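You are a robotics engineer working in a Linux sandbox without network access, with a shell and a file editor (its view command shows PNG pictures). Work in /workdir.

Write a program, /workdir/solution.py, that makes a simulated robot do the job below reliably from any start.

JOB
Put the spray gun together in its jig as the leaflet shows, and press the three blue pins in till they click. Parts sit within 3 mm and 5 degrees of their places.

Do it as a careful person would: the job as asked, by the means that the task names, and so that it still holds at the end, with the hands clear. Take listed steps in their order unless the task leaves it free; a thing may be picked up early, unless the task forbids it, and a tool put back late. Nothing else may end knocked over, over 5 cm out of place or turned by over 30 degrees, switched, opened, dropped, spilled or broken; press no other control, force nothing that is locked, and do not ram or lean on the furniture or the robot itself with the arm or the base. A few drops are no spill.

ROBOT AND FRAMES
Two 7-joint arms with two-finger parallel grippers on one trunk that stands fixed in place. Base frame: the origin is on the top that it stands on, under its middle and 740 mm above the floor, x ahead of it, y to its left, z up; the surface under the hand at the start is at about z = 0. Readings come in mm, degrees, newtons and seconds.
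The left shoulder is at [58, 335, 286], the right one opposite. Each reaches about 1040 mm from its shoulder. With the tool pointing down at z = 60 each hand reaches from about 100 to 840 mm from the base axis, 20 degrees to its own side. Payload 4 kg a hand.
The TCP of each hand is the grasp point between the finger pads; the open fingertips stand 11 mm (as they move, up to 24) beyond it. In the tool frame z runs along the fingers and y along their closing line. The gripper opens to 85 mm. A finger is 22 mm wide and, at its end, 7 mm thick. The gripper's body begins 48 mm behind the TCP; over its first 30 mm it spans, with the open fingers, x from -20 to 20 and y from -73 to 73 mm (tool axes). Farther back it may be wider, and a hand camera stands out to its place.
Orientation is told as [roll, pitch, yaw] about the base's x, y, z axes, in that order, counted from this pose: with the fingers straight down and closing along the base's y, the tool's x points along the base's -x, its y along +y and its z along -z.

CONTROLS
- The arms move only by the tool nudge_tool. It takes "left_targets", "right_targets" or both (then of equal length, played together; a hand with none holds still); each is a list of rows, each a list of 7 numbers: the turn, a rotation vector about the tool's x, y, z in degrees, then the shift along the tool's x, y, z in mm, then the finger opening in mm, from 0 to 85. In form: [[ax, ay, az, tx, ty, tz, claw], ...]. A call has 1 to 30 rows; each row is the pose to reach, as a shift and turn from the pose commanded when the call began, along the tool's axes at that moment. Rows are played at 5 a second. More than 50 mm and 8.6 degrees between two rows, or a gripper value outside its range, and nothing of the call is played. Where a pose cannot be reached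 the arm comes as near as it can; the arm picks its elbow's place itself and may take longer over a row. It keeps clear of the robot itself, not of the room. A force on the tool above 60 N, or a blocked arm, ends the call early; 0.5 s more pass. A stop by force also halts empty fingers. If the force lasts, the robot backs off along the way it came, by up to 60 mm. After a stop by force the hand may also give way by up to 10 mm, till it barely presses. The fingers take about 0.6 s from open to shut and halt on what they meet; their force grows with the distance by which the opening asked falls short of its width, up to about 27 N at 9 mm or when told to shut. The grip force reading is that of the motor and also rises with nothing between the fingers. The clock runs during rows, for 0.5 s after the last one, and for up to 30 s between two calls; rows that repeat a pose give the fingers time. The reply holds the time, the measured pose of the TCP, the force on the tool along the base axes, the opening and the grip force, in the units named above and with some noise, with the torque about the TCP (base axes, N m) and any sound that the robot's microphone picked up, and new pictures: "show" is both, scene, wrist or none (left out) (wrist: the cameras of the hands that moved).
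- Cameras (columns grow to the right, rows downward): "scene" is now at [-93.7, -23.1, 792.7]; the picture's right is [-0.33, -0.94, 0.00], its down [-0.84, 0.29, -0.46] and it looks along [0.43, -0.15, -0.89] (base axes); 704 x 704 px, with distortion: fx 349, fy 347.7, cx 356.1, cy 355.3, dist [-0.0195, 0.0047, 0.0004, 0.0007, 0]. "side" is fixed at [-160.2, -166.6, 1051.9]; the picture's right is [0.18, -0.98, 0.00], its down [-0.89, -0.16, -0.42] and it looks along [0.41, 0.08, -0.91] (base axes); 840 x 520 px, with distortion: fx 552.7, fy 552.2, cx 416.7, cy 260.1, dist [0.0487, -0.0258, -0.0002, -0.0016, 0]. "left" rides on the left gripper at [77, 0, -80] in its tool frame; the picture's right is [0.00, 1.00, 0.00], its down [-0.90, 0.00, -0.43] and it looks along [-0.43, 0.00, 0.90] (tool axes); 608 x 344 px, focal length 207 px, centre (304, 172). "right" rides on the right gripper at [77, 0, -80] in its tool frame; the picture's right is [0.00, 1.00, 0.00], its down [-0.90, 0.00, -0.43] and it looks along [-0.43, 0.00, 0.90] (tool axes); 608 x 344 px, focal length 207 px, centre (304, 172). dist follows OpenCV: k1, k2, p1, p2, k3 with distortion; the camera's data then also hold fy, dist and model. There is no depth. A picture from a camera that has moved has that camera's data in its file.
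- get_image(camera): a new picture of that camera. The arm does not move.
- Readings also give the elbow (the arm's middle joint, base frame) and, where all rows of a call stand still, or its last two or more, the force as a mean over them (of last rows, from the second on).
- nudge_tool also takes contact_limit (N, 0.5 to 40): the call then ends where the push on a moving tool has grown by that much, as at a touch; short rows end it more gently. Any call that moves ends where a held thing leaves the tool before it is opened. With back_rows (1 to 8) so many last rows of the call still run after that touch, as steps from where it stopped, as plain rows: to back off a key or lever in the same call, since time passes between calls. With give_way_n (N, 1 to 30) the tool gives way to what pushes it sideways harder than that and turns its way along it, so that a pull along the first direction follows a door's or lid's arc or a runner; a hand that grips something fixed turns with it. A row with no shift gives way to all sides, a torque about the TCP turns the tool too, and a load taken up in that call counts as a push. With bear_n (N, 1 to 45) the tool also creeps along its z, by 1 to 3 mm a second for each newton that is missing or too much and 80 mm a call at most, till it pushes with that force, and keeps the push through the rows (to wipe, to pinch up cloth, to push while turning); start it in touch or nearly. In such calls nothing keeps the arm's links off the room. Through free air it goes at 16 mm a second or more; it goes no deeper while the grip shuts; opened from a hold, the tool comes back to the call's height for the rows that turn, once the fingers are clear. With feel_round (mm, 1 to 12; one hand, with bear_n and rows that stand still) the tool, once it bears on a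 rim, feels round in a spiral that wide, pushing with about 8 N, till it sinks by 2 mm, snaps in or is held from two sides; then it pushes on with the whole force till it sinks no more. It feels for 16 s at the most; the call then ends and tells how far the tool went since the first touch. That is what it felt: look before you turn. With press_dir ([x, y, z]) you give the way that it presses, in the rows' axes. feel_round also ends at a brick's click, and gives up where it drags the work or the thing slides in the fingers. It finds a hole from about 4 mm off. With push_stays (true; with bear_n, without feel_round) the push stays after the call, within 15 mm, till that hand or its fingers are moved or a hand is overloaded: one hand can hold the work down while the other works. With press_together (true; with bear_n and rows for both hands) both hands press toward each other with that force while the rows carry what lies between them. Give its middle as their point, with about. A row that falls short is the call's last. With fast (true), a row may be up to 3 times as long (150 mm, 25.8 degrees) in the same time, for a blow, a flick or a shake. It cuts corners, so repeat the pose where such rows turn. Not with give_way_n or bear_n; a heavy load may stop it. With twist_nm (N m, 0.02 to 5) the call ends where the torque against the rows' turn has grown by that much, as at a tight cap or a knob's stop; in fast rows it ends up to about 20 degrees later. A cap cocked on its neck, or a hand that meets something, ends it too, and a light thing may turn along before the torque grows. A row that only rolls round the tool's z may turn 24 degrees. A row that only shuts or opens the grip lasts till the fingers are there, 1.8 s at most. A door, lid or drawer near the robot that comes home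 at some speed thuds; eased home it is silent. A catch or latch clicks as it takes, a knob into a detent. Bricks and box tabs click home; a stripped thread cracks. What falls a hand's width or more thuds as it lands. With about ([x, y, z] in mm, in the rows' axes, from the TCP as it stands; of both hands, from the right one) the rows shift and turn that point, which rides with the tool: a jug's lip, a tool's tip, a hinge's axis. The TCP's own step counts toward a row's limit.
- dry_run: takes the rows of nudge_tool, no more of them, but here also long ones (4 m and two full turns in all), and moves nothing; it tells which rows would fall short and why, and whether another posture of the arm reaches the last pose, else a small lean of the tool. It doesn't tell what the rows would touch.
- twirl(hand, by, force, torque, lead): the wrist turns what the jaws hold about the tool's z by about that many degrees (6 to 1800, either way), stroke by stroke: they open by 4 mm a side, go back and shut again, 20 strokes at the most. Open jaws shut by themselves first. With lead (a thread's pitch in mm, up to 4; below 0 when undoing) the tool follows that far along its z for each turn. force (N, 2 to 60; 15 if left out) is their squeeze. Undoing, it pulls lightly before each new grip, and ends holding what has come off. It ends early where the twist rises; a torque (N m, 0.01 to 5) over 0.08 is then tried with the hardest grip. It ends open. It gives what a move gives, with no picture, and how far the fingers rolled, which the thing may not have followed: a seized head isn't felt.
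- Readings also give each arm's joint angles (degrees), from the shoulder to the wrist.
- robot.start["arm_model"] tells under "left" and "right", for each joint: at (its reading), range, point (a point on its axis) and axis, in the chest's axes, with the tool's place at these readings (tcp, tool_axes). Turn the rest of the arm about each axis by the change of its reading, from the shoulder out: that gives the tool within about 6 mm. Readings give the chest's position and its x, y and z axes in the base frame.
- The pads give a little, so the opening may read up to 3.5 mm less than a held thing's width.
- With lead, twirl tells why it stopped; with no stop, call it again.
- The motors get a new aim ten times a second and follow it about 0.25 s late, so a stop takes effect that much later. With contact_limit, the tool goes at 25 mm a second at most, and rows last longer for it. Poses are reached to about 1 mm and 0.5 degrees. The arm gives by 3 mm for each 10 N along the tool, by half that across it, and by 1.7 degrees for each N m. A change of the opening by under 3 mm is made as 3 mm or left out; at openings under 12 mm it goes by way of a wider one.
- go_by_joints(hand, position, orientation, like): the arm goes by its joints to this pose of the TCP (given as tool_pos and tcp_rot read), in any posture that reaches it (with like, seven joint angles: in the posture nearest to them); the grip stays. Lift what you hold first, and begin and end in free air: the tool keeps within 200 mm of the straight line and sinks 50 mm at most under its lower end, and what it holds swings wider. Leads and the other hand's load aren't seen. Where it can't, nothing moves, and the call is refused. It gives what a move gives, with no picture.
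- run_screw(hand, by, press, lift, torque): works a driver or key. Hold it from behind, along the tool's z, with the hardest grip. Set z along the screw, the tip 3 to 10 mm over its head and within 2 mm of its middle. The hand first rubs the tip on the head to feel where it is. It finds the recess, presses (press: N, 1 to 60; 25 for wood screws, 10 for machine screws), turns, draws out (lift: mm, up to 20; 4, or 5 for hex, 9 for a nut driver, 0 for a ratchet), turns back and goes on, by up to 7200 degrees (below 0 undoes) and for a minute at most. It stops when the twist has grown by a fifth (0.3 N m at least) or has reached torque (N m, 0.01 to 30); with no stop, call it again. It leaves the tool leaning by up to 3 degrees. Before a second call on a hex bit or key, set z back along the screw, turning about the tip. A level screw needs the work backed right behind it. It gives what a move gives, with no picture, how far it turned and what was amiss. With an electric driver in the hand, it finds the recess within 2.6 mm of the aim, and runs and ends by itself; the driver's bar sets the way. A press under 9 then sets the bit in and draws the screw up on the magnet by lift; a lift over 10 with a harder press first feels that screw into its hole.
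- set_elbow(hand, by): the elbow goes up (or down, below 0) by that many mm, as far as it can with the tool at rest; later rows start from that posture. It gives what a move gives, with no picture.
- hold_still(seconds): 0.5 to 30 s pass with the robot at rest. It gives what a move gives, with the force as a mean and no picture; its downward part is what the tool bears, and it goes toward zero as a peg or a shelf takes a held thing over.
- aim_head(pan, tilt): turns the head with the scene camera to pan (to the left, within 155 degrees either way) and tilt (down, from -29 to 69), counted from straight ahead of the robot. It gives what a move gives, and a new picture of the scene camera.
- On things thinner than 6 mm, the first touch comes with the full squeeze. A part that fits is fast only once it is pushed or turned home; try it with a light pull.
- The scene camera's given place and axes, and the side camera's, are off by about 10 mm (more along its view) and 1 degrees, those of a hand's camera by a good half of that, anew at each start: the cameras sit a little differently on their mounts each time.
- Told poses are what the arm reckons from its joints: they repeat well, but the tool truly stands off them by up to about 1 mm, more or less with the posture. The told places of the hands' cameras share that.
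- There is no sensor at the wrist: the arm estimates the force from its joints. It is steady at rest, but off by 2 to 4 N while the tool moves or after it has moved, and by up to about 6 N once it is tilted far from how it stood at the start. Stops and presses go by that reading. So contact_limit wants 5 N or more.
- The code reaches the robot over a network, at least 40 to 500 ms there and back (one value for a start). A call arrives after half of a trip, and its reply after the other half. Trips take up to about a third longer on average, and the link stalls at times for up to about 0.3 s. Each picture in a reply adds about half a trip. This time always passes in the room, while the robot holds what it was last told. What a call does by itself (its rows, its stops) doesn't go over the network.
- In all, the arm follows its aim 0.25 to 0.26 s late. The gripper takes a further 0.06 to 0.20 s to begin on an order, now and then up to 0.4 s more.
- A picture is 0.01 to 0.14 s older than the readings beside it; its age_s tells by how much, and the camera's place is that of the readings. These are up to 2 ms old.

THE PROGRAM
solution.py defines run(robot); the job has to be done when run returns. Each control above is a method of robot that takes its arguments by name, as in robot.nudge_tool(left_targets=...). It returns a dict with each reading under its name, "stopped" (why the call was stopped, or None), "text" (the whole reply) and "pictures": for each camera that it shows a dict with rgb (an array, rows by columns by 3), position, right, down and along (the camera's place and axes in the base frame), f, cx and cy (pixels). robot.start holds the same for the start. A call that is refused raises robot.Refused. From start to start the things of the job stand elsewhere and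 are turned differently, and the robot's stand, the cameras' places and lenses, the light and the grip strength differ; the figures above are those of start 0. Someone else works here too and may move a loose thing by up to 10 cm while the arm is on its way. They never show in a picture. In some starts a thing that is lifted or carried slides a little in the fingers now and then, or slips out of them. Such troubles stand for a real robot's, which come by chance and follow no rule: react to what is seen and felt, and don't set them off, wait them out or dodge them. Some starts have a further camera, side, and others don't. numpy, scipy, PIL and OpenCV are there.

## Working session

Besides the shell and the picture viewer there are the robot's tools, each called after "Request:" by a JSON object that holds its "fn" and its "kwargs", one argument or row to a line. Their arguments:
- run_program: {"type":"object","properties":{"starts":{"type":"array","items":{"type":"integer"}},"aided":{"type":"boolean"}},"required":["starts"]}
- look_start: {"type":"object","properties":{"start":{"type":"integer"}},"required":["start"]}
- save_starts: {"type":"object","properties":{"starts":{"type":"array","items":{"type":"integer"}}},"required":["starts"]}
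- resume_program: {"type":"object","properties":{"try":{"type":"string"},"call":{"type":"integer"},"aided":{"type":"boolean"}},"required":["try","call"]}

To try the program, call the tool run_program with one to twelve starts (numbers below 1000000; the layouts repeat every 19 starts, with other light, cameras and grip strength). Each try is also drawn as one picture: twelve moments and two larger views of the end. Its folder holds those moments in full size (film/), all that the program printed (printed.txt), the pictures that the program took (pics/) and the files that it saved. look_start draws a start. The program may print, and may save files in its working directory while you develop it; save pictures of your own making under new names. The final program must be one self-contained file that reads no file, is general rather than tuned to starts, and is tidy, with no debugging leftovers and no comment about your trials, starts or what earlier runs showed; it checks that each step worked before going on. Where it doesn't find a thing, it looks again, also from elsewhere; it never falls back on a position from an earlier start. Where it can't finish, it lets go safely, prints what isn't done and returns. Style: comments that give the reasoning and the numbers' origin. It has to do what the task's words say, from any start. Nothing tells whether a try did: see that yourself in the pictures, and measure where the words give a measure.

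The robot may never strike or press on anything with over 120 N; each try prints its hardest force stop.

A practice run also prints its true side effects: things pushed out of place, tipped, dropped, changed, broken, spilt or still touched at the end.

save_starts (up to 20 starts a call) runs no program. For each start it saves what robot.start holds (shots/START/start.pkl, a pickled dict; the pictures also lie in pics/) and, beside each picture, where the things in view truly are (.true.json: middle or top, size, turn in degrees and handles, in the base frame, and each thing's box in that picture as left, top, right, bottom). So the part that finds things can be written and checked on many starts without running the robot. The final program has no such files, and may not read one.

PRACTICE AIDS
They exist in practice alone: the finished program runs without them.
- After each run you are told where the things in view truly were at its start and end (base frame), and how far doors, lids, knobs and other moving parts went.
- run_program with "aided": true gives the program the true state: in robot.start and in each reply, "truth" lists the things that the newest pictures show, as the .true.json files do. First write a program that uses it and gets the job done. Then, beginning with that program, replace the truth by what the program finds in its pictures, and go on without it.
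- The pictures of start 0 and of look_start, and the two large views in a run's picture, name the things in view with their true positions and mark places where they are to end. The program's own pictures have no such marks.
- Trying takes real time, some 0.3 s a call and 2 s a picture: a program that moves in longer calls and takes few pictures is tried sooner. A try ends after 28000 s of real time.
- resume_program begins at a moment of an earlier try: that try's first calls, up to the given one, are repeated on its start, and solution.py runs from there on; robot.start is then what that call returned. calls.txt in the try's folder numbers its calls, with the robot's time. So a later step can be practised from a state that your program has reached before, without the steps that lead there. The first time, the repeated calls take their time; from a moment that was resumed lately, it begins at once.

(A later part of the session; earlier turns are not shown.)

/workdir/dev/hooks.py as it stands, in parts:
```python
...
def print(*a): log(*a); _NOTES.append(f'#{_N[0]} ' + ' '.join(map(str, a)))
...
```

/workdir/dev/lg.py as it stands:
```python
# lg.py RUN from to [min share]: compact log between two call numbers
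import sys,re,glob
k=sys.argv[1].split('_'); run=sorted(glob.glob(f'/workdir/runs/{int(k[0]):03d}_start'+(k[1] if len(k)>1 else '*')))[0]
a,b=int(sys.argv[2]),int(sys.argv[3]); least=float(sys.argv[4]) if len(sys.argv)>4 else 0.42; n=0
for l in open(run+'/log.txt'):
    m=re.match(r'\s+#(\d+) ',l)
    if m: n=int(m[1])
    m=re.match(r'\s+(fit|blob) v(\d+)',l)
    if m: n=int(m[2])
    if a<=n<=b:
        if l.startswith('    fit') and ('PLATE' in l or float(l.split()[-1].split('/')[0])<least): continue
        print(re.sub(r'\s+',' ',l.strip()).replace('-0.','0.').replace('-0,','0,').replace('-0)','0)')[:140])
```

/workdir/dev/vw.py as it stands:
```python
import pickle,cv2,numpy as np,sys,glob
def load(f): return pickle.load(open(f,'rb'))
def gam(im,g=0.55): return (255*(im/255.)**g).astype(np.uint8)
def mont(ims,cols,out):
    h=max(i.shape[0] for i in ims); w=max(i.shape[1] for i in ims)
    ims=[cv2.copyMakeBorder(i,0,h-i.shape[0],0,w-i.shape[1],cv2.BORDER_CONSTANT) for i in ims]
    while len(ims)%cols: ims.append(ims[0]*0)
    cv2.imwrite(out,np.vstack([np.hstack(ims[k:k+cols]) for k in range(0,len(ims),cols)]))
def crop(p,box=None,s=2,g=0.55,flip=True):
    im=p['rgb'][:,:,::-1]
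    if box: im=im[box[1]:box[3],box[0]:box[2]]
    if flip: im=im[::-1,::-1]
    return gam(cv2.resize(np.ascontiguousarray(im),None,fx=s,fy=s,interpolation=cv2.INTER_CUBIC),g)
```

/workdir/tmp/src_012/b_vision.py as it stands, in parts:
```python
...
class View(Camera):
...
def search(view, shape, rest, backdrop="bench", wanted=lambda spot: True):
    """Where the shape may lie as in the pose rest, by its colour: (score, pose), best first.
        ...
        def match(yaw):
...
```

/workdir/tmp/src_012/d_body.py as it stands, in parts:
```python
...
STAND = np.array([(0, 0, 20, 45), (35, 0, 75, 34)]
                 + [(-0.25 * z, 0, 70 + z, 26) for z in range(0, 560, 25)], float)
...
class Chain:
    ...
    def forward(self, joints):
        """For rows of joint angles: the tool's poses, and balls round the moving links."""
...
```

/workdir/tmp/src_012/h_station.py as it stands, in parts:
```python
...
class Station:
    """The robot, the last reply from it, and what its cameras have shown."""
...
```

```bash
cd /workdir; cat > dev/t_self.py <<'E'
exec(open('dev/env.py').read())
import re
class R:
    class Refused(Exception): pass
R.start=load('shots/13/start.pkl'); st=Station(R); ch={a.side[0]:a.chain for a in st.arms}
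def gaps(s,q):
    (pose,),(balls,)=ch[s].forward(np.array(q,float))
    d=cdist(balls[:,:3],STAND[:,:3])-STAND[:,3]-balls[:,3:]
    i,j=np.unravel_index(d[3:].argmin(),d[3:].shape)
    return d[3:].min().round(),i+3,j,balls[i+3,:3].round()
ok=[];bad=[]
for f in sorted(glob.glob('runs/01[123]_*/log.txt')):
    side='r'
    for l in open(f):
        m=re.match(r'\s+#(\d+) \S+ ([rl]) ',l)
        if m: side=m[2]
        m2=re.search(r' q\[(.*?)\]',l)
        if m and m2: ok.append((*gaps(side,eval(m2[1])),side,m2[1],f[5:16],m[1]))
        m=re.match(r'\s+REFUSED go_by_joints \[.*?\] \[(.*?)\] (.*)',l)
        if m: bad.append((*gaps(side,[float(x) for x in m[1].split()]),side,' '.join(m[1].split()),f[5:16],m[2][26:70]))
for o in sorted(ok,key=lambda o:o[0])[:30]: print('ok',*o)
seen=set()
for o in sorted(bad,key=lambda o:o[0]):
    k=(o[4],tuple(int(float(x)//15) for x in o[5].split()))
    if k not in seen: seen.add(k); print('bad',*o)
E
python3 dev/t_self.py
```

```text
ok 10.0 8 19 [-25. -12. 515.] l 104,57,123,131,-45,89,-111 012_start8/ 217
ok 17.0 8 22 [-64.  65. 589.] l 115,44,118,129,-38,78,-129 012_start7/ 174
ok 17.0 11 18 [-36. -61. 494.] l 95,46,-26,86,35,62,-49 013_start18 132
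ok 18.0 7 16 [  3.  -7. 453.] r 100,63,-20,73,38,94,-166 013_start13 238
ok 18.0 7 16 [  3.  -7. 453.] r 100,63,-20,73,38,95,-166 013_start13 252
ok 18.0 7 16 [  3.  -7. 453.] r 100,63,-20,73,38,94,-166 013_start13 266
ok 22.0 11 15 [-49. -88. 415.] l 89,62,-55,87,64,84,-160 013_start18 260
ok 26.0 8 19 [-12.  -7. 527.] l 102,55,25,113,-1,68,-156 013_start13 192
ok 27.0 8 23 [-68. -79. 599.] r 117,42,50,135,-130,35,118 011_start2/ 149
ok 27.0 8 23 [-89.  91. 599.] l 122,42,137,127,-27,86,-95 011_start5/ 184
ok 29.0 8 20 [-11.   3. 533.] r 102,54,26,120,-6,64,-156 013_start18 159
ok 30.0 9 17 [-12.  58. 474.] r 98,59,-23,73,39,99,-165 013_start13 251
ok 30.0 9 17 [-12.  58. 474.] r 98,59,-23,73,38,99,-165 013_start13 265
ok 31.0 8 22 [-55.  73. 599.] l 114,42,126,132,-33,78,-94 012_start17 272
ok 31.0 10 17 [ -5.  48. 475.] r 100,51,1,92,37,75,-150 013_start13 225
ok 31.0 9 17 [-12.  58. 474.] r 98,59,-22,73,38,99,-165 013_start13 237
ok 32.0 7 17 [ 11. -18. 475.] r 99,59,24,110,45,51,-152 012_start15 151
ok 32.0 7 14 [ 29. -19. 400.] l 95,72,92,140,-82,48,-170 012_start17 192
ok 34.0 9 18 [ -9.  57. 480.] r 99,58,-10,71,26,97,-121 013_start13 175
ok 35.0 9 20 [ -7. -20. 535.] l 101,49,2,76,5,72,34 013_start18 358
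ok 36.0 8 23 [-113. -108.  599.] r 128,42,162,138,-25,81,81 013_start18 19
ok 36.0 12 19 [ -6. -42. 511.] l 100,34,0,97,0,49,-71 013_start18 124
ok 36.0 13 16 [ -45. -101.  435.] l 79,50,-52,94,54,62,-46 013_start18 129
ok 37.0 8 23 [-102.  107.  603.] l 126,41,142,138,-8,67,45 013_start13 363
ok 39.0 8 22 [-26.  51. 589.] l 107,44,45,106,-10,33,-66 013_start14 18
ok 39.0 19 1 [ 92.  43. 165.] r 96,38,1,112,26,48,-145 013_start15 90
ok 39.0 8 22 [-22. -44. 583.] r 106,45,30,125,39,47,-149 013_start15 160
ok 40.0 8 19 [  1.   5. 533.] r 100,54,64,99,-51,73,-166 011_start1/ 15
ok 40.0 8 19 [  1.  -5. 533.] l 100,54,79,102,-56,74,-154 012_start6/ 154
ok 41.0 8 23 [-121.  114.  599.] l 130,42,138,127,-35,84,-109 012_start14 90
bad 14.0 9 20 [-27. -20. 529.] l 104. 50. -0. 75. 11. 73. 15. 013_start18 it found no way there; nothing moved
bad 15.0 7 17 [ -6. -18. 470.] r 102. 60. -12. 69. 31. 101. -141. 013_start13 it found no way there; nothing moved
bad 16.0 12 19 [-196.   -4.  482.] l 149. 49. 55. 89. -30. 58. -61. 013_start18 it found no way there; nothing moved
bad 16.0 11 19 [-190.  -12.  465.] l 141. 55. 51. 83. -21. 59. -22. 013_start18 it found no way there; nothing moved
bad 18.0 10 19 [-193.   29.  485.] l 136. 52. 26. 84. 12. 58. -115. 013_start18 it found no way there; nothing moved
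bad 21.0 7 17 [-161.  -67.  418.] r 130. 69. 43. 67. -0. 95. -130. 013_start13 it found no way there; nothing moved
bad 22.0 9 21 [-185.   68.  527.] l 133. 50. -0. 79. 46. 70. -126. 013_start18 it found no way there; nothing moved
bad 24.0 10 17 [-187.  -25.  429.] l 136. 67. 68. 74. -40. 82. 38. 013_start18 it found no way there; nothing moved
bad 28.0 10 15 [-173.   41.  377.] r 132. 71. 54. 80. -9. 77. -118. 013_start13 it found no way there; nothing moved
bad 28.0 12 16 [-189.   -4.  406.] l 143. 53. 39. 99. 19. 43. -100. 013_start18 it found no way there; nothing moved
bad 37.0 10 19 [-213.   20.  474.] l 139. 56. 37. 75. 4. 65. -52. 013_start18 it found no way there; nothing moved
bad 38.0 8 20 [ -7.  15. 556.] l 102. 50. 41. 105. -100. 11. -115. 012_start7/ it found no way there; nothing moved
bad 39.0 14 15 [-164.  -72.  372.] r 153. 38. 33. 124. -11. 46. -142. 013_start18 it found no way there; nothing moved
bad 39.0 9 20 [ -2. -21. 535.] l 100. 49. -0. 76. 6. 72. 33. 013_start18 it found no way there; nothing moved
bad 39.0 10 17 [-205.  -12.  429.] l 139. 67. 68. 74. -36. 79. 21. 013_start18 it found no way there; nothing moved
bad 40.0 9 20 [-197.   76.  509.] l 137. 52. 13. 89. 42. 59. -129. 013_start18 it found no way there; nothing moved
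bad 41.0 10 18 [-212.    1.  446.] l 140. 63. 58. 74. -24. 73. -2. 013_start18 it found no way there; nothing moved
bad 42.0 10 20 [-32. -82. 535.] r 122. 39. 50. 133. -114. 21. 87. 011_start2/ it found no way there; nothing moved
bad 43.0 13 17 [-158.  -97.  427.] r 133. 32. -0. 124. 12. 47. -169. 013_start18 it found no way there; nothing moved
bad 43.0 10 19 [-216.   10.  457.] l 140. 60. 48. 74. -11. 68. -27. 013_start18 it found no way there; nothing moved
bad 44.0 9 21 [-194.   88.  520.] l 138. 50. 13. 92. 44. 55. -129. 013_start18 it found no way there; nothing moved
bad 46.0 10 19 [-220.   35.  476.] l 139. 54. 25. 79. 25. 61. -97. 013_start18 it found no way there; nothing moved
bad 46.0 10 19 [-206.   62.  473.] l 138. 51. 13. 96. 45. 55. -135. 013_start18 it found no way there; nothing moved
bad 47.0 7 15 [-184.  -69.  375.] r 133. 76. 52. 67. -11. 91. -125. 013_start13 it found no way there; nothing moved
bad 48.0 10 19 [-199.   78.  480.] l 139. 49. 13. 103. 49. 49. -138. 013_start18 it found no way there; nothing moved
bad 48.0 10 19 [-218.   45.  478.] l 140. 53. 25. 83. 21. 58. -115. 013_start18 it found no way there; nothing moved
bad 50.0 11 19 [-225.    9.  457.] l 146. 56. 50. 82. -12. 57. -46. 013_start18 it found no way there; nothing moved
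bad 54.0 10 19 [-200.   86.  478.] l 140. 49. 13. 106. 51. 47. -142. 013_start18 it found no way there; nothing moved
bad 57.0 8 23 [ -67. -111.  622.] r 120. 37. -74. 122. 30. 67. 133. 013_start18 it found no way there; nothing moved
bad 59.0 10 19 [-231.   34.  464.] l 142. 57. 36. 77. 9. 62. -70. 013_start18 it found no way there; nothing moved
bad 62.0 10 20 [-230.   57.  481.] l 145. 54. 38. 82. 9. 55. -80. 013_start18 it found no way there; nothing moved
bad 63.0 19 6 [-119.  -87.  142.] r 152. 51. 26. 109. -2. 67. -153. 013_start18 it found no way there; nothing moved
bad 67.0 10 20 [-232.   61.  477.] l 143. 53. 25. 84. 31. 56. -116. 013_start18 it found no way there; nothing moved
bad 70.0 11 20 [-246.   50.  496.] l 150. 49. 40. 81. -2. 58. -89. 013_start18 it found no way there; nothing moved
bad 78.0 19 7 [-122. -109.  161.] r 147. 42. 15. 115. 3. 61. -163. 013_start18 it found no way there; nothing moved
bad 81.0 19 7 [-127.  110.  165.] l 147. 42. 15. 114. 2. 63. -163. 013_start13 it found no way there; nothing moved
bad 81.0 19 6 [-131. -104.  152.] r 147. 47. 14. 110. 4. 68. -164. 013_start18 it found no way there; nothing moved
bad 85.0 19 6 [-133.  107.  151.] l 147. 48. 14. 109. 3. 70. -164. 013_start13 it found no way there; nothing moved
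bad 86.0 19 6 [-134.  109.  156.] l 156. 50. 27. 109. -4. 71. -155. 013_start13 it found no way there; nothing moved
bad 90.0 10 19 [-220.  117.  476.] l 146. 49. 13. 109. 1. 70. -166. 013_start13 it found no way there; nothing moved
bad 91.0 8 24 [ -71. -149.  643.] r 126. 32. -60. 119. 23. 64. 145. 013_start18 it found no way there; nothing moved
bad 93.0 19 6 [-150.   98.  144.] l 153. 55. 24. 102. -4. 79. -158. 013_start13 it found no way there; nothing moved
bad 93.0 11 19 [-219.  118.  463.] l 148. 44. 14. 111. 1. 67. -165. 013_start13 it found no way there; nothing moved
bad 94.0 11 18 [-260.   39.  436.] l 149. 56. 37. 84. 20. 52. -107. 013_start18 it found no way there; nothing moved
bad 96.0 14 16 [-203. -123.  397.] r 155. 31. 19. 124. -1. 48. -155. 013_start18 it found no way there; nothing moved
bad 100.0 19 6 [-150.  109.  145.] l 147. 53. 13. 103. 1. 79. -167. 013_start13 it found no way there; nothing moved
bad 105.0 7 18 [ 75. -36. 507.] r 87. 53. 54. 122. -35. 87. -151. 012_start11 it found no way there; nothing moved
bad 109.0 10 20 [-268.   92.  488.] l 152. 54. 38. 76. 13. 63. -103. 013_start18 it found no way there; nothing moved
bad 112.0 9 21 [-232.  143.  509.] l 149. 51. 13. 103. -1. 81. -168. 013_start13 it found no way there; nothing moved
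bad 113.0 10 20 [-232.  139.  482.] l 150. 48. 13. 109. -2. 70. -167. 013_start13 it found no way there; nothing moved
bad 117.0 19 7 [-148. -142.  178.] r 153. 43. 15. 112. -0. 71. -166. 013_start18 it found no way there; nothing moved
bad 118.0 9 21 [-235.  148.  509.] l 150. 51. 13. 103. -1. 81. -168. 013_start13 it found no way there; nothing moved
bad 120.0 8 24 [ -82. -183.  654.] r 134. 29. -65. 118. 21. 65. 139. 013_start18 it found no way there; nothing moved
bad 123.0 19 7 [-156.  143.  172.] l 153. 45. 14. 110. -0. 73. -166. 013_start13 it found no way there; nothing moved
bad 128.0 19 1 [157.  47. 231.] l 59. 21. -27. 127. 33. 46. -140. 012_start6/ it found no way there; nothing moved
bad 139.0 12 20 [-189. -198.  502.] r 152. 26. 0. 123. 9. 52. -167. 013_start18 it found no way there; nothing moved
bad 142.0 17 12 [137.  36. 376.] l 50. 15. -36. 123. 27. 55. -133. 012_start6/ it found no way there; nothing moved
bad 145.0 8 24 [ -89. -210.  661.] r 141. 27. -70. 116. 19. 66. 132. 013_start18 it found no way there; nothing moved
bad 146.0 7 20 [ 85. -95. 568.] r 84. 40. 32. 126. 16. 43. 41. 011_start4/ it found no way there; nothing moved
bad 146.0 15 17 [ 99.  71. 505.] l 15. 8. -73. 127. 29. 52. -101. 012_start6/ it found no way there; nothing moved
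bad 147.0 6 15 [125. -70. 453.] r 76. 58. 98. 126. -62. 81. -34. 012_start10 it found no way there; nothing moved
bad 147.0 15 17 [108.  44. 505.] l 33. 10. -54. 123. 28. 57. -117. 012_start6/ it found no way there; nothing moved
bad 151.0 15 17 [116.  24. 502.] l 43. 12. -43. 120. 25. 61. -130. 012_start6/ it found no way there; nothing moved
bad 152.0 19 10 [151.  80. 311.] l -10. 7. -96. 131. 29. 47. -83. 012_start6/ it found no way there; nothing moved
bad 153.0 8 23 [  68. -101.  639.] r 88. 33. 37. 124. 16. 51. 45. 011_start4/ it found no way there; nothing moved
bad 155.0 19 10 [152.  84. 313.] l -19. 15. -109. 133. 36. 47. -73. 012_start6/ it found no way there; nothing moved
bad 160.0 8 24 [  47. -139.  661.] r 94. 27. 44. 121. 16. 60. 49. 011_start4/ it found no way there; nothing moved
bad 164.0 19 10 [158.  95. 310.] l -31. 15. -115. 135. 31. 42. -47. 012_start6/ it found no way there; nothing moved
bad 165.0 19 1 [ 212. -112.  194.] r 83. 27. 44. 135. -43. 39. -12. 011_start2/ it found no way there; nothing moved
bad 171.0 19 10 [164.  96. 313.] l -29. 22. -114. 135. 34. 43. -32. 012_start6/ it found no way there; nothing moved
bad 176.0 19 1 [232. -46. 226.] r 50. 17. -0. 138. -79. 15. 110. 012_start10 it found no way there; nothing moved
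bad 190.0 6 18 [123. 137. 528.] l 72. 40. 16. 117. -113. 29. -46. 011_start5/ it found no way there; nothing moved
bad 195.0 19 1 [ 268. -101.  171.] r 50. 40. -16. 116. 33. 64. -17. 013_start18 it found no way there; nothing moved
bad 197.0 8 24 [ -98. -263.  670.] r 157. 24. -80. 113. 16. 69. 116. 013_start18 it found no way there; nothing moved
bad 205.0 6 19 [ 122. -160.  544.] r 70. 35. 136. 140. -22. 68. 106. 013_start14 it found no way there; nothing moved
bad 208.0 15 10 [208.  65. 342.] l 35. 36. -35. 133. 67. 54. 14. 012_start17 it found no way there; nothing moved
bad 209.0 19 9 [-217.  211.  200.] l 169. 44. 14. 105. -1. 82. -168. 013_start13 it found no way there; nothing moved
bad 210.0 19 8 [-207.  216.  174.] l 170. 43. 15. 111. -3. 70. -167. 013_start13 it found no way there; nothing moved
bad 210.0 19 1 [ 284. -100.  174.] r 48. 38. -16. 117. 36. 60. 1. 013_start18 it found no way there; nothing moved
bad 216.0 19 1 [ 245. -165.  192.] r 64. 28. 43. 136. -45. 45. -6. 011_start2/ it found no way there; nothing moved
bad 216.0 15 10 [219.  52. 344.] l 20. 47. -59. 130. 70. 74. 4. 012_start17 it found no way there; nothing moved
bad 222.0 15 10 [214.  95. 342.] l 11. 53. -70. 137. 76. 81. 2. 012_start17 it found no way there; nothing moved
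bad 225.0 7 24 [ -74. -297.  627.] r 166. 22. -86. 111. 16. 71. 107. 013_start18 it found no way there; nothing moved
bad 227.0 4 14 [ 141. -205.  435.] r 57. 45. 82. 125. -61. 74. -28. 012_start10 it found no way there; nothing moved
bad 230.0 15 9 [242. -19. 326.] r 48. 38. -16. 123. 72. 51. 26. 012_start10 it found no way there; nothing moved
bad 233.0 15 9 [245. -20. 326.] r 37. 41. -31. 123. 76. 61. 23. 011_start0/ it found no way there; nothing moved
bad 242.0 14 12 [241. -38. 401.] r 45. 31. -19. 122. 65. 55. 36. 012_start10 it found no way there; nothing moved
bad 250.0 18 1 [323. -49. 219.] r 47. 38. -16. 115. 52. 55. 21. 013_start17 it found no way there; nothing moved
bad 256.0 3 14 [ 117. -269.  420.] r 47. 32. 38. 131. -46. 53. -5. 012_start6/ it found no way there; nothing moved
bad 272.0 3 13 [ 145. -271.  405.] r 35. 41. 67. 121. -62. 77. -21. 012_start10 it found no way there; nothing moved
bad 273.0 18 1 [346. -40. 229.] r 25. 44. -45. 112. 63. 67. 25. 011_start0/ it found no way there; nothing moved
bad 274.0 3 14 [ 135. -279.  415.] r 34. 35. 55. 122. -44. 74. -1. 011_start4/ it found no way there; nothing moved
bad 278.0 3 14 [ 123. -291.  425.] r 32. 28. 42. 121. -31. 64. -2. 011_start0/ it found no way there; nothing moved
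bad 279.0 3 14 [ 134. -286.  418.] r 31. 33. 37. 108. -37. 63. -28. 011_start1/ it found no way there; nothing moved
bad 282.0 15 12 [275. -41. 403.] r 25. 31. -39. 120. 63. 58. 43. 011_start1/ it found no way there; nothing moved
bad 282.0 3 13 [ 150. -280.  405.] r 29. 41. 48. 125. -50. 68. 5. 011_start4/ it found no way there; nothing moved
bad 282.0 3 14 [ 139. -286.  415.] r 29. 35. -35. 110. 55. 66. 36. 012_start10 it found no way there; nothing moved
bad 284.0 3 14 [ 144. -285.  412.] r 28. 37. 34. 124. -48. 60. -7. 012_start6/ it found no way there; nothing moved
bad 286.0 3 14 [ 133. -294.  421.] r 26. 31. 39. 120. -59. 60. -37. 012_start16 it found no way there; nothing moved
bad 288.0 3 15 [ 108. -311.  435.] r 22. 19. 29. 129. -20. 53. -8. 012_start15 it found no way there; nothing moved
bad 294.0 3 14 [ 140. -299.  418.] r 21. 33. 37. 111. -44. 65. -31. 011_start1/ it found no way there; nothing moved
bad 294.0 3 13 [ 148. -294.  412.] r 22. 37. 34. 122. -66. 56. -29. 012_start16 it found no way there; nothing moved
bad 299.0 3 14 [ 142. -305.  418.] r 17. 33. 18. 124. -42. 53. -16. 012_start11 it found no way there; nothing moved
bad 299.0 3 14 [ 142. -305.  418.] r 17. 33. 36. 112. -38. 69. -14. 012_start15 it found no way there; nothing moved
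bad 300.0 3 14 [ 138. -307.  421.] r 16. 31. 39. 120. -34. 69. -4. 011_start0/ it found no way there; nothing moved
bad 300.0 3 14 [ 146. -303.  415.] r 17. 35. 36. 120. -64. 67. -28. 012_start16 it found no way there; nothing moved
bad 301.0 3 13 [ 151. -302.  412.] r 17. 37. -34. 125. 57. 59. 15. 012_start14 it found no way there; nothing moved
bad 303.0 19 1 [369. -74. 238.] r 16. 37. -51. 111. 55. 67. 37. 011_start1/ it found no way there; nothing moved
bad 304.0 3 14 [ 137. -313.  422.] r 12. 30. -40. 123. 51. 65. 23. 012_start14 it found no way there; nothing moved
bad 308.0 3 14 [ 144. -314.  418.] r 11. 33. 37. 116. -52. 65. -31. 011_start1/ it found no way there; nothing moved
bad 308.0 3 13 [ 160. -305.  405.] r 14. 41. 31. 122. -70. 63. -19. 012_start16 it found no way there; nothing moved
bad 311.0 3 14 [ 129. -326.  428.] r 3. 26. 22. 122. -16. 64. 1. 012_start15 it found no way there; nothing moved
bad 313.0 3 14 [ 139. -323.  422.] r 5. 30. 41. 123. -59. 60. -34. 012_start9/ it found no way there; nothing moved
bad 314.0 3 14 [ 139. -324.  422.] r 4. 30. -40. 117. 41. 63. 22. 012_start14 it found no way there; nothing moved
bad 315.0 3 14 [ 148. -321.  417.] r 6. 34. 36. 115. -43. 71. -16. 012_start15 it found no way there; nothing moved
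bad 316.0 3 13 [ 158. -316.  408.] r 8. 39. 33. 118. -58. 60. -24. 012_start10 it found no way there; nothing moved
bad 320.0 3 14 [ 139. -331.  422.] r -1. 30. -0. 119. -32. 62. -26. 012_start6/ it found no way there; nothing moved
bad 325.0 3 13 [ 153. -330.  413.] r 0. 36. 35. 126. -67. 56. -24. 012_start9/ it found no way there; nothing moved
bad 328.0 3 14 [ 141. -340.  421.] r -7. 31. -19. 120. -53. 35. -54. 011_start2/ it found no way there; nothing moved
bad 328.0 3 13 [ 157. -332.  410.] r -1. 38. -0. 121. -35. 54. -20. 012_start6/ it found no way there; nothing moved
bad 332.0 3 13 [ 157. -337.  410.] r -4. 38. -16. 122. -64. 31. -40. 011_start2/ it found no way there; nothing moved
bad 332.0 3 14 [ 150. -339.  415.] r -6. 35. 36. 119. -50. 72. -15. 012_start15 it found no way there; nothing moved
bad 338.0 3 14 [ 146. -350.  417.] r -13. 34. 18. 123. -48. 52. -21. 013_start15 it found no way there; nothing moved
bad 357.0 3 14 [ 112. -389.  422.] r -49. 30. 20. 130. -35. 45. -10. 012_start14 it found no way there; nothing moved
bad 373.0 3 14 [ 117. -406.  412.] r -53. 37. 17. 120. -24. 57. -2. 012_start14 it found no way there; nothing moved
```

```bash
cd /workdir; grep -n "Setback\|=====\|TRAVEL" runs/013_start18/log.txt | cut -c1-150 | head -50; python3 dev/lg.py 13_18 160 262 0.5| grep -v "^REFUSED" | cut -c1-150
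```

```text
1:===== safety catch at call 0
62:===== trigger at call 42
95:===== spring at call 56
121:===== valve at call 70
149:Setback: the valve doesn't seem to sit right.
150:===== valve at call 84
155:===== cover at call 86
205:===== pin 1 at call 109
241:   TRAVEL FAILED 123 (-99.5,-207.8,111.6|150,0,55) a move fell short
242:Setback: a move fell short.
243:===== pin 1 at call 128
267:   TRAVEL FAILED 137 (-45.1,-123.2,66.2|149,0,45) a move fell short
268:Setback: a move fell short.
269:===== pin 1 at call 141
291:   TRAVEL FAILED 145 (-46.9,-122.6,63.5|150,0,25) a move fell short
326:===== pin 2 at call 174
340:Setback: the pin 2 slipped out of the fingers.
343:===== pin 2 at call 184
418:Setback: the pin 2 doesn't go down to its place.
428:===== pin 2 at call 233
463:===== pin 3 at call 255
485:   TRAVEL FAILED 265 (-45.7,-123.1,66.0|150,0,46) a move fell short
486:Setback: a move fell short.
487:===== pin 3 at call 269
507:   TRAVEL FAILED 273 (-47.1,-122.6,63.6|150,0,25) a move fell short
530:   TRAVEL FAILED 307 (-1.2,-270.5,39.0|150,-0,55) the arm finds no free way
552:   TRAVEL FAILED 318 (-47.7,-124.1,65.8|152,0,46) a move fell short
553:Setback: a move fell short.
554:===== pin 3 at call 322
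560:   TRAVEL FAILED 322 (-48.3,-122.4,63.6|150,0,25) a move fell short
585:   TRAVEL FAILED 350 (-1.2,-270.5,39.0|150,-0,55) the arm finds no free way
628:   TRAVEL FAILED 368 (-47.7,-124.3,65.7|152,0,46) a move fell short
629:Setback: a move fell short.
630:===== pin 3 at call 373
636:   TRAVEL FAILED 373 (173.0,640.0,340.0|160,0,0) a move fell short
641:   TRAVEL FAILED 375 (173.0,640.0,340.0|160,0,0) a move fell short
642:Setback: a move fell short.
643:===== pin 3 at call 377
649:   TRAVEL FAILED 377 (173.0,640.0,340.0|160,0,0) a move fell short
654:   TRAVEL FAILED 379 (173.0,640.0,340.0|160,0,0) a move fell short
655:Setback: a move fell short.
656:===== pin 3 at call 381
662:   TRAVEL FAILED 381 (173.0,640.0,340.0|160,0,0) a move fell short
667:   TRAVEL FAILED 383 (173.0,640.0,340.0|160,0,0) a move fell short
668:Setback: a move fell short.
669:===== pin 3 at call 385
675:   TRAVEL FAILED 385 (173.0,640.0,340.0|160,0,0) a move fell short
680:   TRAVEL FAILED 387 (173.0,640.0,340.0|160,0,0) a move fell short
681:Setback: a move fell short.
682:===== pin 3 at call 389
#161 549s r nu (119.2,-221.0,23.5|94,0,58) gap 25.2 F[0, 2, 2]
#162 550s r nu (119.1,-221.0,23.6|94,0,58) gap 12.0 F[0, 2, 2]
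TRUTH push pin [120, -245, 6, -172, 90]
#163 553s r nu (119.2,-221.6,71.3|94,0,58) gap 12.0 F[2, -1, 0] off[ 0.6 0.6 0.8]
TRUTH push pin [120, -245, 54, -172, 90]
#164 561s r go (258.1,-177.1,81.5|235,27,-33) q[54,43,-14,115,30,67,-36] off[ 0.4 0.6 0.6]
TRUTH push pin [258, -198, 61, 63, 24]
#165 565s r go (317.7,-158.1,85.9|-70,0,-30) q[44,36,-18,118,40,57,18] off[0. 0.6 0.6]
TRUTH push pin [323, -175, 61, 113, 4]
#167 569s r nu (317.2,-159.2,62.5|-71,0,-30) gap 12.0 F[2, 1, 4] off[ 0.5 0.1 0.2]
TRUTH push pin [323, -175, 38, 113, 3]
#168 571s r nu (316.4,-160.3,61.2|-70,0,-30) gap 18.5 F[0, 2, 2] off[ 0.5 1.3 -1.7]
#169 574s r nu (313.5,-152.2,104.1|-70,0,-30) gap 85.2 F[-1, 1, 1]
blob v170 (322.3,-174.4,50.3|[ 69.4 69.2 -69.4]) moved [0.1 2.3] 0.85
sits pin 1 True
#171 579s r go (322.3,-176.9,102.2|-60,0,0) q[9,23,-27,128,20,33,69]
#172 580s r nu (322.3,-176.7,83.1|-60,0,0) gap 0.0 F[0, 0, 2]
#173 585s r nu (322.4,-177.2,62.6|-60,0,0) gap 0.0 F[0, -3, 2] TOUCH snap
TRUTH push pin [322, -176, 25, 113, 0]
#174 588s r nu (322.4,-176.8,98.0|-60,0,0) gap 85.2 F[0, -1, 0]
===== pin 2 at call 174
options (94.1,39.2,5.8|[ 0. 0. -36.]) 120 rF5:16.8 rF2:16.9 rF8:17.1 rF3:17.3
#175 594s r go (134.7,13.7,63.9|-30,0,25) q[42,34,-18,127,-36,26,125]
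fit v176 PIN [0.7 0.2 0. 0.4 -1.1] 0.97/38
fit v176 PIN [0.6 0.3 0. 0. 0. 0.2] 0.85/20
options (94.9,38.1,6.4|[ 1.4 4.2 -36.4]) 0 rF18:18.8 rF12:20.0 rF14:20.3 lF18:21.6
#177 600s r go (132.1,13.5,114.9|260,-28,7) q[55,28,1,122,-42,45,61]
#178 606s r go (127.2,13.7,67.1|143,0,-34) q[50,36,2,131,-68,39,-21]
fit v179 PIN [0. 0.7 0. 0.2 -3.4] 0.79/29
#180 611s r nu (118.7,21.1,27.0|144,0,-32) gap 18.5 F[1, -2, 1]
#181 613s r nu (118.7,21.1,27.1|144,0,-32) gap 4.8 F[1, -2, 2]
TRUTH push pin [106, 30, 6, -69, 90]
#182 615s r nu (118.6,21.2,74.5|144,0,-32) gap 0.0 F[0, 0, -1] stopped in row 8 (right hand): the held thing left the tool; the commanded po
TRUTH push pin [128, 17, 6, 54, 90]
Setback: the pin 2 slipped out of the fingers.
#183 616s r nu (118.6,21.3,74.5|144,0,-32) gap 6.0 F[-1, 0, -1]
#184 620s r nu (126.2,15.2,116.6|144,0,-32) gap 85.2 F[2, 0, -2]
===== pin 2 at call 184
options (91.8,31.0,5.8|[0. 0. 0.]) 120 rF2:16.1 rF5:16.2 rF8:16.9 rF7:18.3
#185 627s r go (124.3,40.7,88.2|-60,-31,6) q[61,42,-3,100,-22,63,71]
#186 632s r go (122.8,61.4,64.2|60,0,25) q[60,50,-27,90,12,68,151]
fit v187 PIN [0.4 0.1 0. 0. 0.2] 0.89/38
fit v187 PIN [0.2 0.1 0. 0. 0. 0.2] 0.68/22
options (117.6,25.1,6.6|[ 1.8 5.5 -36. ]) 0 rF2:14.4 rF5:16.4 rF8:16.6 lF2:17.4
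#188 640s r go (124.0,40.8,117.6|-75,-20,-15) q[89,41,25,94,-22,75,51]
#189 647s r go (124.6,19.7,70.6|144,0,-6) q[102,32,37,125,-44,35,-67]
fit v190 PIN [0.7 0.6 0. 0.1 0.8] 0.92/37
#191 652s r nu (121.9,22.0,25.7|144,0,-5) gap 25.2 F[0, -1, 1]
#192 654s r nu (121.9,22.1,25.9|144,0,-5) gap 12.0 F[0, -1, 1]
#193 656s r nu (122.6,22.1,73.8|144,0,-5) gap 12.0 F[0, -1, 1] off[ 0.2 0.9 0.8]
TRUTH push pin [128, 17, 54, 54, 90]
#194 659s r go (215.7,-52.4,73.2|120,0,0) q[90,29,39,130,-35,32,-84] off[ 0.7 0.6 0.7]
TRUTH push pin [220, -61, 54, 46, 95]
#195 663s r nu (215.8,-52.5,26.2|120,0,0) gap 12.0 F[0, -1, 0] off[0.2 0.2 0.7]
TRUTH push pin [220, -60, 7, 45, 95]
#196 664s r nu (215.9,-52.5,26.1|120,0,0) gap 18.5 F[0, -1, 0] off[2. 0.4 1.2]
TRUTH push pin [221, -62, 5, -15, 79]
#197 668s r nu (215.9,-52.9,70.8|120,0,0) gap 85.2 F[0, -1, -1]
fit v198 PIN [0.8 0.9 0. 0.5 0.1] 0.95/39
fit v198 PIN [0.2 0.6 0. 0. 0. 0.3] 0.62/26
options (214.6,-49.7,6.6|[ 3. 5.1 -60.4]) 0 rD0:2.7 rD1:3.9 rF2:15.2 rF3:15.2
#199 674s r go (290.1,20.1,112.0|119,0,55) q[86,58,13,77,24,88,-146]
#201 676s r go (202.6,-29.3,62.4|120,0,55) q[94,58,11,91,19,80,-157]
fit v200 PIN+PIN [0.7 0.3 0.2 0.9 6.1] 0.00/0 1.00/34
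#203 682s r nu (210.8,-44.3,25.8|120,0,48) gap 26.0 F[1, -1, 3]
#204 683s r nu (210.9,-44.5,25.6|120,0,48) gap 11.6 F[1, -1, 3]
#205 686s r nu (210.6,-44.7,73.7|121,0,49) gap 11.6 F[1, 1, 1] off[ 0.2 0.1 0.2]
TRUTH push pin [221, -62, 53, -14, 79]
#206 689s r go (256.6,-150.4,77.6|118,32,15) q[48,42,2,107,3,66,-110] off[ 0.1 0.8 0.4]
TRUTH push pin [245, -162, 54, -28, 55]
#207 695s r go (333.1,-328.6,85.3|110,0,-30) q[-24,33,0,123,-28,50,-23] off[0. 0.4 0.4]
TRUTH push pin [327, -313, 61, -59, 1]
fit v208 PIN [0.4 0. 0.3 0. 0. 0. ] 0.74/31
#209 699s r nu (333.7,-326.9,65.1|110,0,-30) gap 11.6 F[0, -2, 1] off[ 0.2 0. 0.6] TOUCH
TRUTH push pin [328, -311, 41, -59, 1]
#210 701s r nu (333.3,-326.6,84.4|110,0,-30) gap 11.6 F[0, -2, -2] off[0.1 0.6 0. ]
TRUTH push pin [327, -311, 61, -59, 1]
fit v211 PIN [0. 0. 0.1 0. 0.3 0. ] 0.74/31
#212 704s r nu (332.4,-323.8,67.1|110,0,-30) gap 11.6 F[1, -2, 1] off[0.3 0.5 0.8] TOUCH
TRUTH push pin [326, -308, 43, -58, 1]
#213 706s r nu (332.4,-323.9,84.4|110,0,-31) gap 11.6 F[0, -2, 0] off[0.2 0.5 0.2]
TRUTH push pin [326, -308, 61, -58, 1]
fit v214 PIN [ 0. 0. 0. 0. 0.1 0. ] 0.74/31
#215 710s r nu (334.0,-327.7,64.7|110,0,-30) gap 11.6 F[-1, -1, 0] off[0.3 0.3 0.3] TOUCH
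#216 712s r nu (334.6,-328.4,85.0|110,0,-30) gap 11.6 F[0, -4, -3] off[0.7 0.1 0.4]
TRUTH push pin [329, -313, 61, -59, 1]
fit v217 PIN [ 0. 0. 0.1 0. 0.2 0. ] 0.71/31
#218 716s r nu (332.1,-327.6,65.2|110,0,-30) gap 11.6 F[0, -2, 1] off[0.2 0.5 0.8] TOUCH
TRUTH gun cover [263, -249, 27, -90, 0]
TRUTH push pin [326, -312, 41, -59, 0]
#219 718s r nu (331.9,-327.2,84.7|110,0,-30) gap 11.6 F[-2, -2, -1] off[0.4 0.5 0.1]
fit v220 PIN [0. 0. 0. 0. 0. 0.] 0.77/31
#221 722s r nu (335.2,-325.1,67.1|110,0,-30) gap 11.6 F[0, -2, 3] off[0.1 0.4 1. ] TOUCH
TRUTH push pin [329, -309, 43, -59, 1]
#222 724s r nu (335.6,-325.3,84.8|110,0,-30) gap 11.6 F[1, -3, 0] off[0.1 0.2 0.7]
TRUTH push pin [330, -309, 61, -59, 1]
fit v223 PIN [ 0.1 0. 0. 0. 0.4 0. ] 0.71/31
#224 728s r nu (332.4,-322.4,67.2|110,0,-30) gap 11.6 F[0, -2, 1] off[0.4 0.7 0.8] TOUCH
#225 730s r nu (331.9,-321.6,84.6|110,0,-30) gap 11.6 F[0, -2, -2] off[0.1 0.2 0.3]
TRUTH push pin [326, -306, 61, -58, 1]
fit v226 PIN [ 0. 0. 0. 0. 0.1 0. ] 0.71/31
#227 733s r nu (334.9,-330.9,67.3|110,0,-30) gap 11.6 F[1, -1, 2] off[0.2 0.1 1. ] TOUCH
TRUTH push pin [329, -315, 43, -59, 1]
#228 735s r nu (334.4,-331.5,84.4|110,0,-30) gap 11.6 F[0, -1, 0] off[0. 0.9 0.1]
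TRUTH push pin [328, -316, 61, -59, 1]
Setback: the pin 2 doesn't go down to its place.
#229 748s r go (285.7,-601.7,71.2|200,-18,54) q[-96,54,-14,109,-39,61,138] off[ 0.7 0.2 0.1]
TRUTH push pin [303, -587, 54, -7, 85]
#230 749s r go (279.8,-631.6,70.0|210,0,60) q[-108,59,-24,108,-36,56,150] off[1. 0.6 0.4]
TRUTH push pin [301, -620, 54, 117, 90]
#231 753s r nu (279.9,-631.0,22.4|210,0,60) gap 11.6 F[0, -1, 2] off[0.7 0.2 0.7]
TRUTH push pin [301, -619, 6, 117, 90]
#232 755s r nu (279.9,-631.6,22.5|210,0,60) gap 17.6 F[1, 0, 0] off[0.5 0.5 0.6]
TRUTH push pin [301, -620, 6, 119, 90]
#233 758s r nu (266.1,-639.4,58.7|210,0,60) gap 85.2 F[1, -2, 1]
===== pin 2 at call 233
options (288.4,-626.7,5.8|[ 0. 0. 30.]) 120 rD1:3.9 rD0:8.7 rF2:14.2 rF3:14.2
#234 761s r go (269.6,-636.8,64.0|210,0,25) q[-76,36,-1,118,-38,40,138]
fit v235 PIN [0.6 0.3 0. -2.1 -1.3] 1.00/38
fit v235 PIN [0.3 0.1 0. 0. 0. 0.1] 0.85/20
options (288.3,-626.6,6.4|[-1.1 4.1 29.4]) 0 rD1:3.6 rD0:8.1 rF2:14.2 rF3:14.2
#236 765s r go (220.9,-549.9,115.0|209,0,48) q[-109,38,-17,128,-38,52,156]
#238 768s r go (270.1,-637.2,64.4|209,0,48) q[-99,49,-14,112,-40,52,150]
fit v237 PIN+PIN [ 0.5 0.3 0. 0.4 -4.6] 0.67/3 0.86/36
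#240 773s r nu (281.2,-630.6,24.6|209,0,51) gap 25.6 F[0, -2, 2]
#241 774s r nu (281.2,-630.4,24.6|209,0,51) gap 12.0 F[0, -2, 2]
#242 777s r nu (281.1,-630.5,72.8|209,0,51) gap 12.0 F[0, -1, 0] off[ 1.2 0.9 0.3]
TRUTH push pin [300, -619, 55, 120, 90]
#243 782s r go (304.7,-461.5,77.9|240,0,7) q[-54,24,-23,135,7,23,86] off[ 0.7 0.2 0.3]
TRUTH push pin [306, -459, 49, 76, 45]
#244 786s r go (316.1,-376.7,80.5|255,0,-16) q[-10,26,-22,135,42,36,27] off[ 1.4 0.1 0.2]
TRUTH push pin [314, -384, 53, 87, 23]
#245 788s r go (322.1,-333.7,81.8|262,0,-27) q[10,31,-20,130,44,47,15] off[ 0.8 0.3 0.4]
TRUTH push pin [320, -347, 56, 94, 12]
#246 790s r go (327.6,-291.2,83.3|270,0,-38) q[29,38,-16,124,44,59,10] off[ 1.1 0.5 0.2]
TRUTH push pin [328, -309, 61, 101, 0]
#248 794s r nu (327.5,-293.8,59.8|270,0,-38) gap 11.6 F[2, 0, 5] off[ 0.9 0.5 0.5]
TRUTH push pin [327, -312, 37, 101, 0]
#249 796s r nu (327.4,-293.8,59.8|270,0,-38) gap 17.6 F[1, 0, 1] off[ 0.9 0.4 0.5]
#250 799s r nu (326.3,-282.5,99.5|-90,0,-38) gap 85.2 F[0, 0, 0]
blob v251 (326.9,-311.3,50.5|[ 69.5 69.1 -69.5]) moved [0.2 1.2] 0.83
sits pin 2 True
#252 804s r go (326.9,-312.3,102.3|-90,0,0) q[-21,19,-30,135,19,30,66]
#253 805s r nu (327.0,-312.5,83.7|-90,0,0) gap 0.0 F[1, 0, 1]
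#254 810s r nu (327.7,-312.4,62.5|-90,0,0) gap 0.0 F[2, 0, 3] TOUCH snap
TRUTH push pin [327, -312, 25, 101, 0]
#255 813s r nu (326.5,-312.4,98.2|-90,0,0) gap 85.2 F[0, -2, 0]
===== pin 3 at call 255
#256 820s r go (172.8,-640.1,340.0|-70,0,0) q[-135,28,-96,96,28,88,147]
options (-32.0,-133.3,5.8|[ 0. 0. -28.5]) 120 lF2:17.5 lF3:17.5 rF11:18.2 rF6:18.3
#259 831s l go (435.3,182.7,194.6|171,0,13) q[-20,22,-56,116,34,44,-46]
#260 838s l go (-54.8,-139.9,64.0|180,0,25) q[89,62,-55,87,64,84,-160]
fit v261 PIN [0.3 0.4 0. 1. 0.8] 1.00/33
fit v261 PIN [0. 0.2 0. 0. 0. 0.1] 0.78/18
options (-28.7,-133.1,6.7|[ 1.7 6.1 -30.5]) 0 lD1:3.9 rD1:6.6 lF2:14.6 lF3:14.6
#262 842s l nu (-68.5,-162.6,81.3|170,0,32) gap 85.2 F[0, 0, 0]
```

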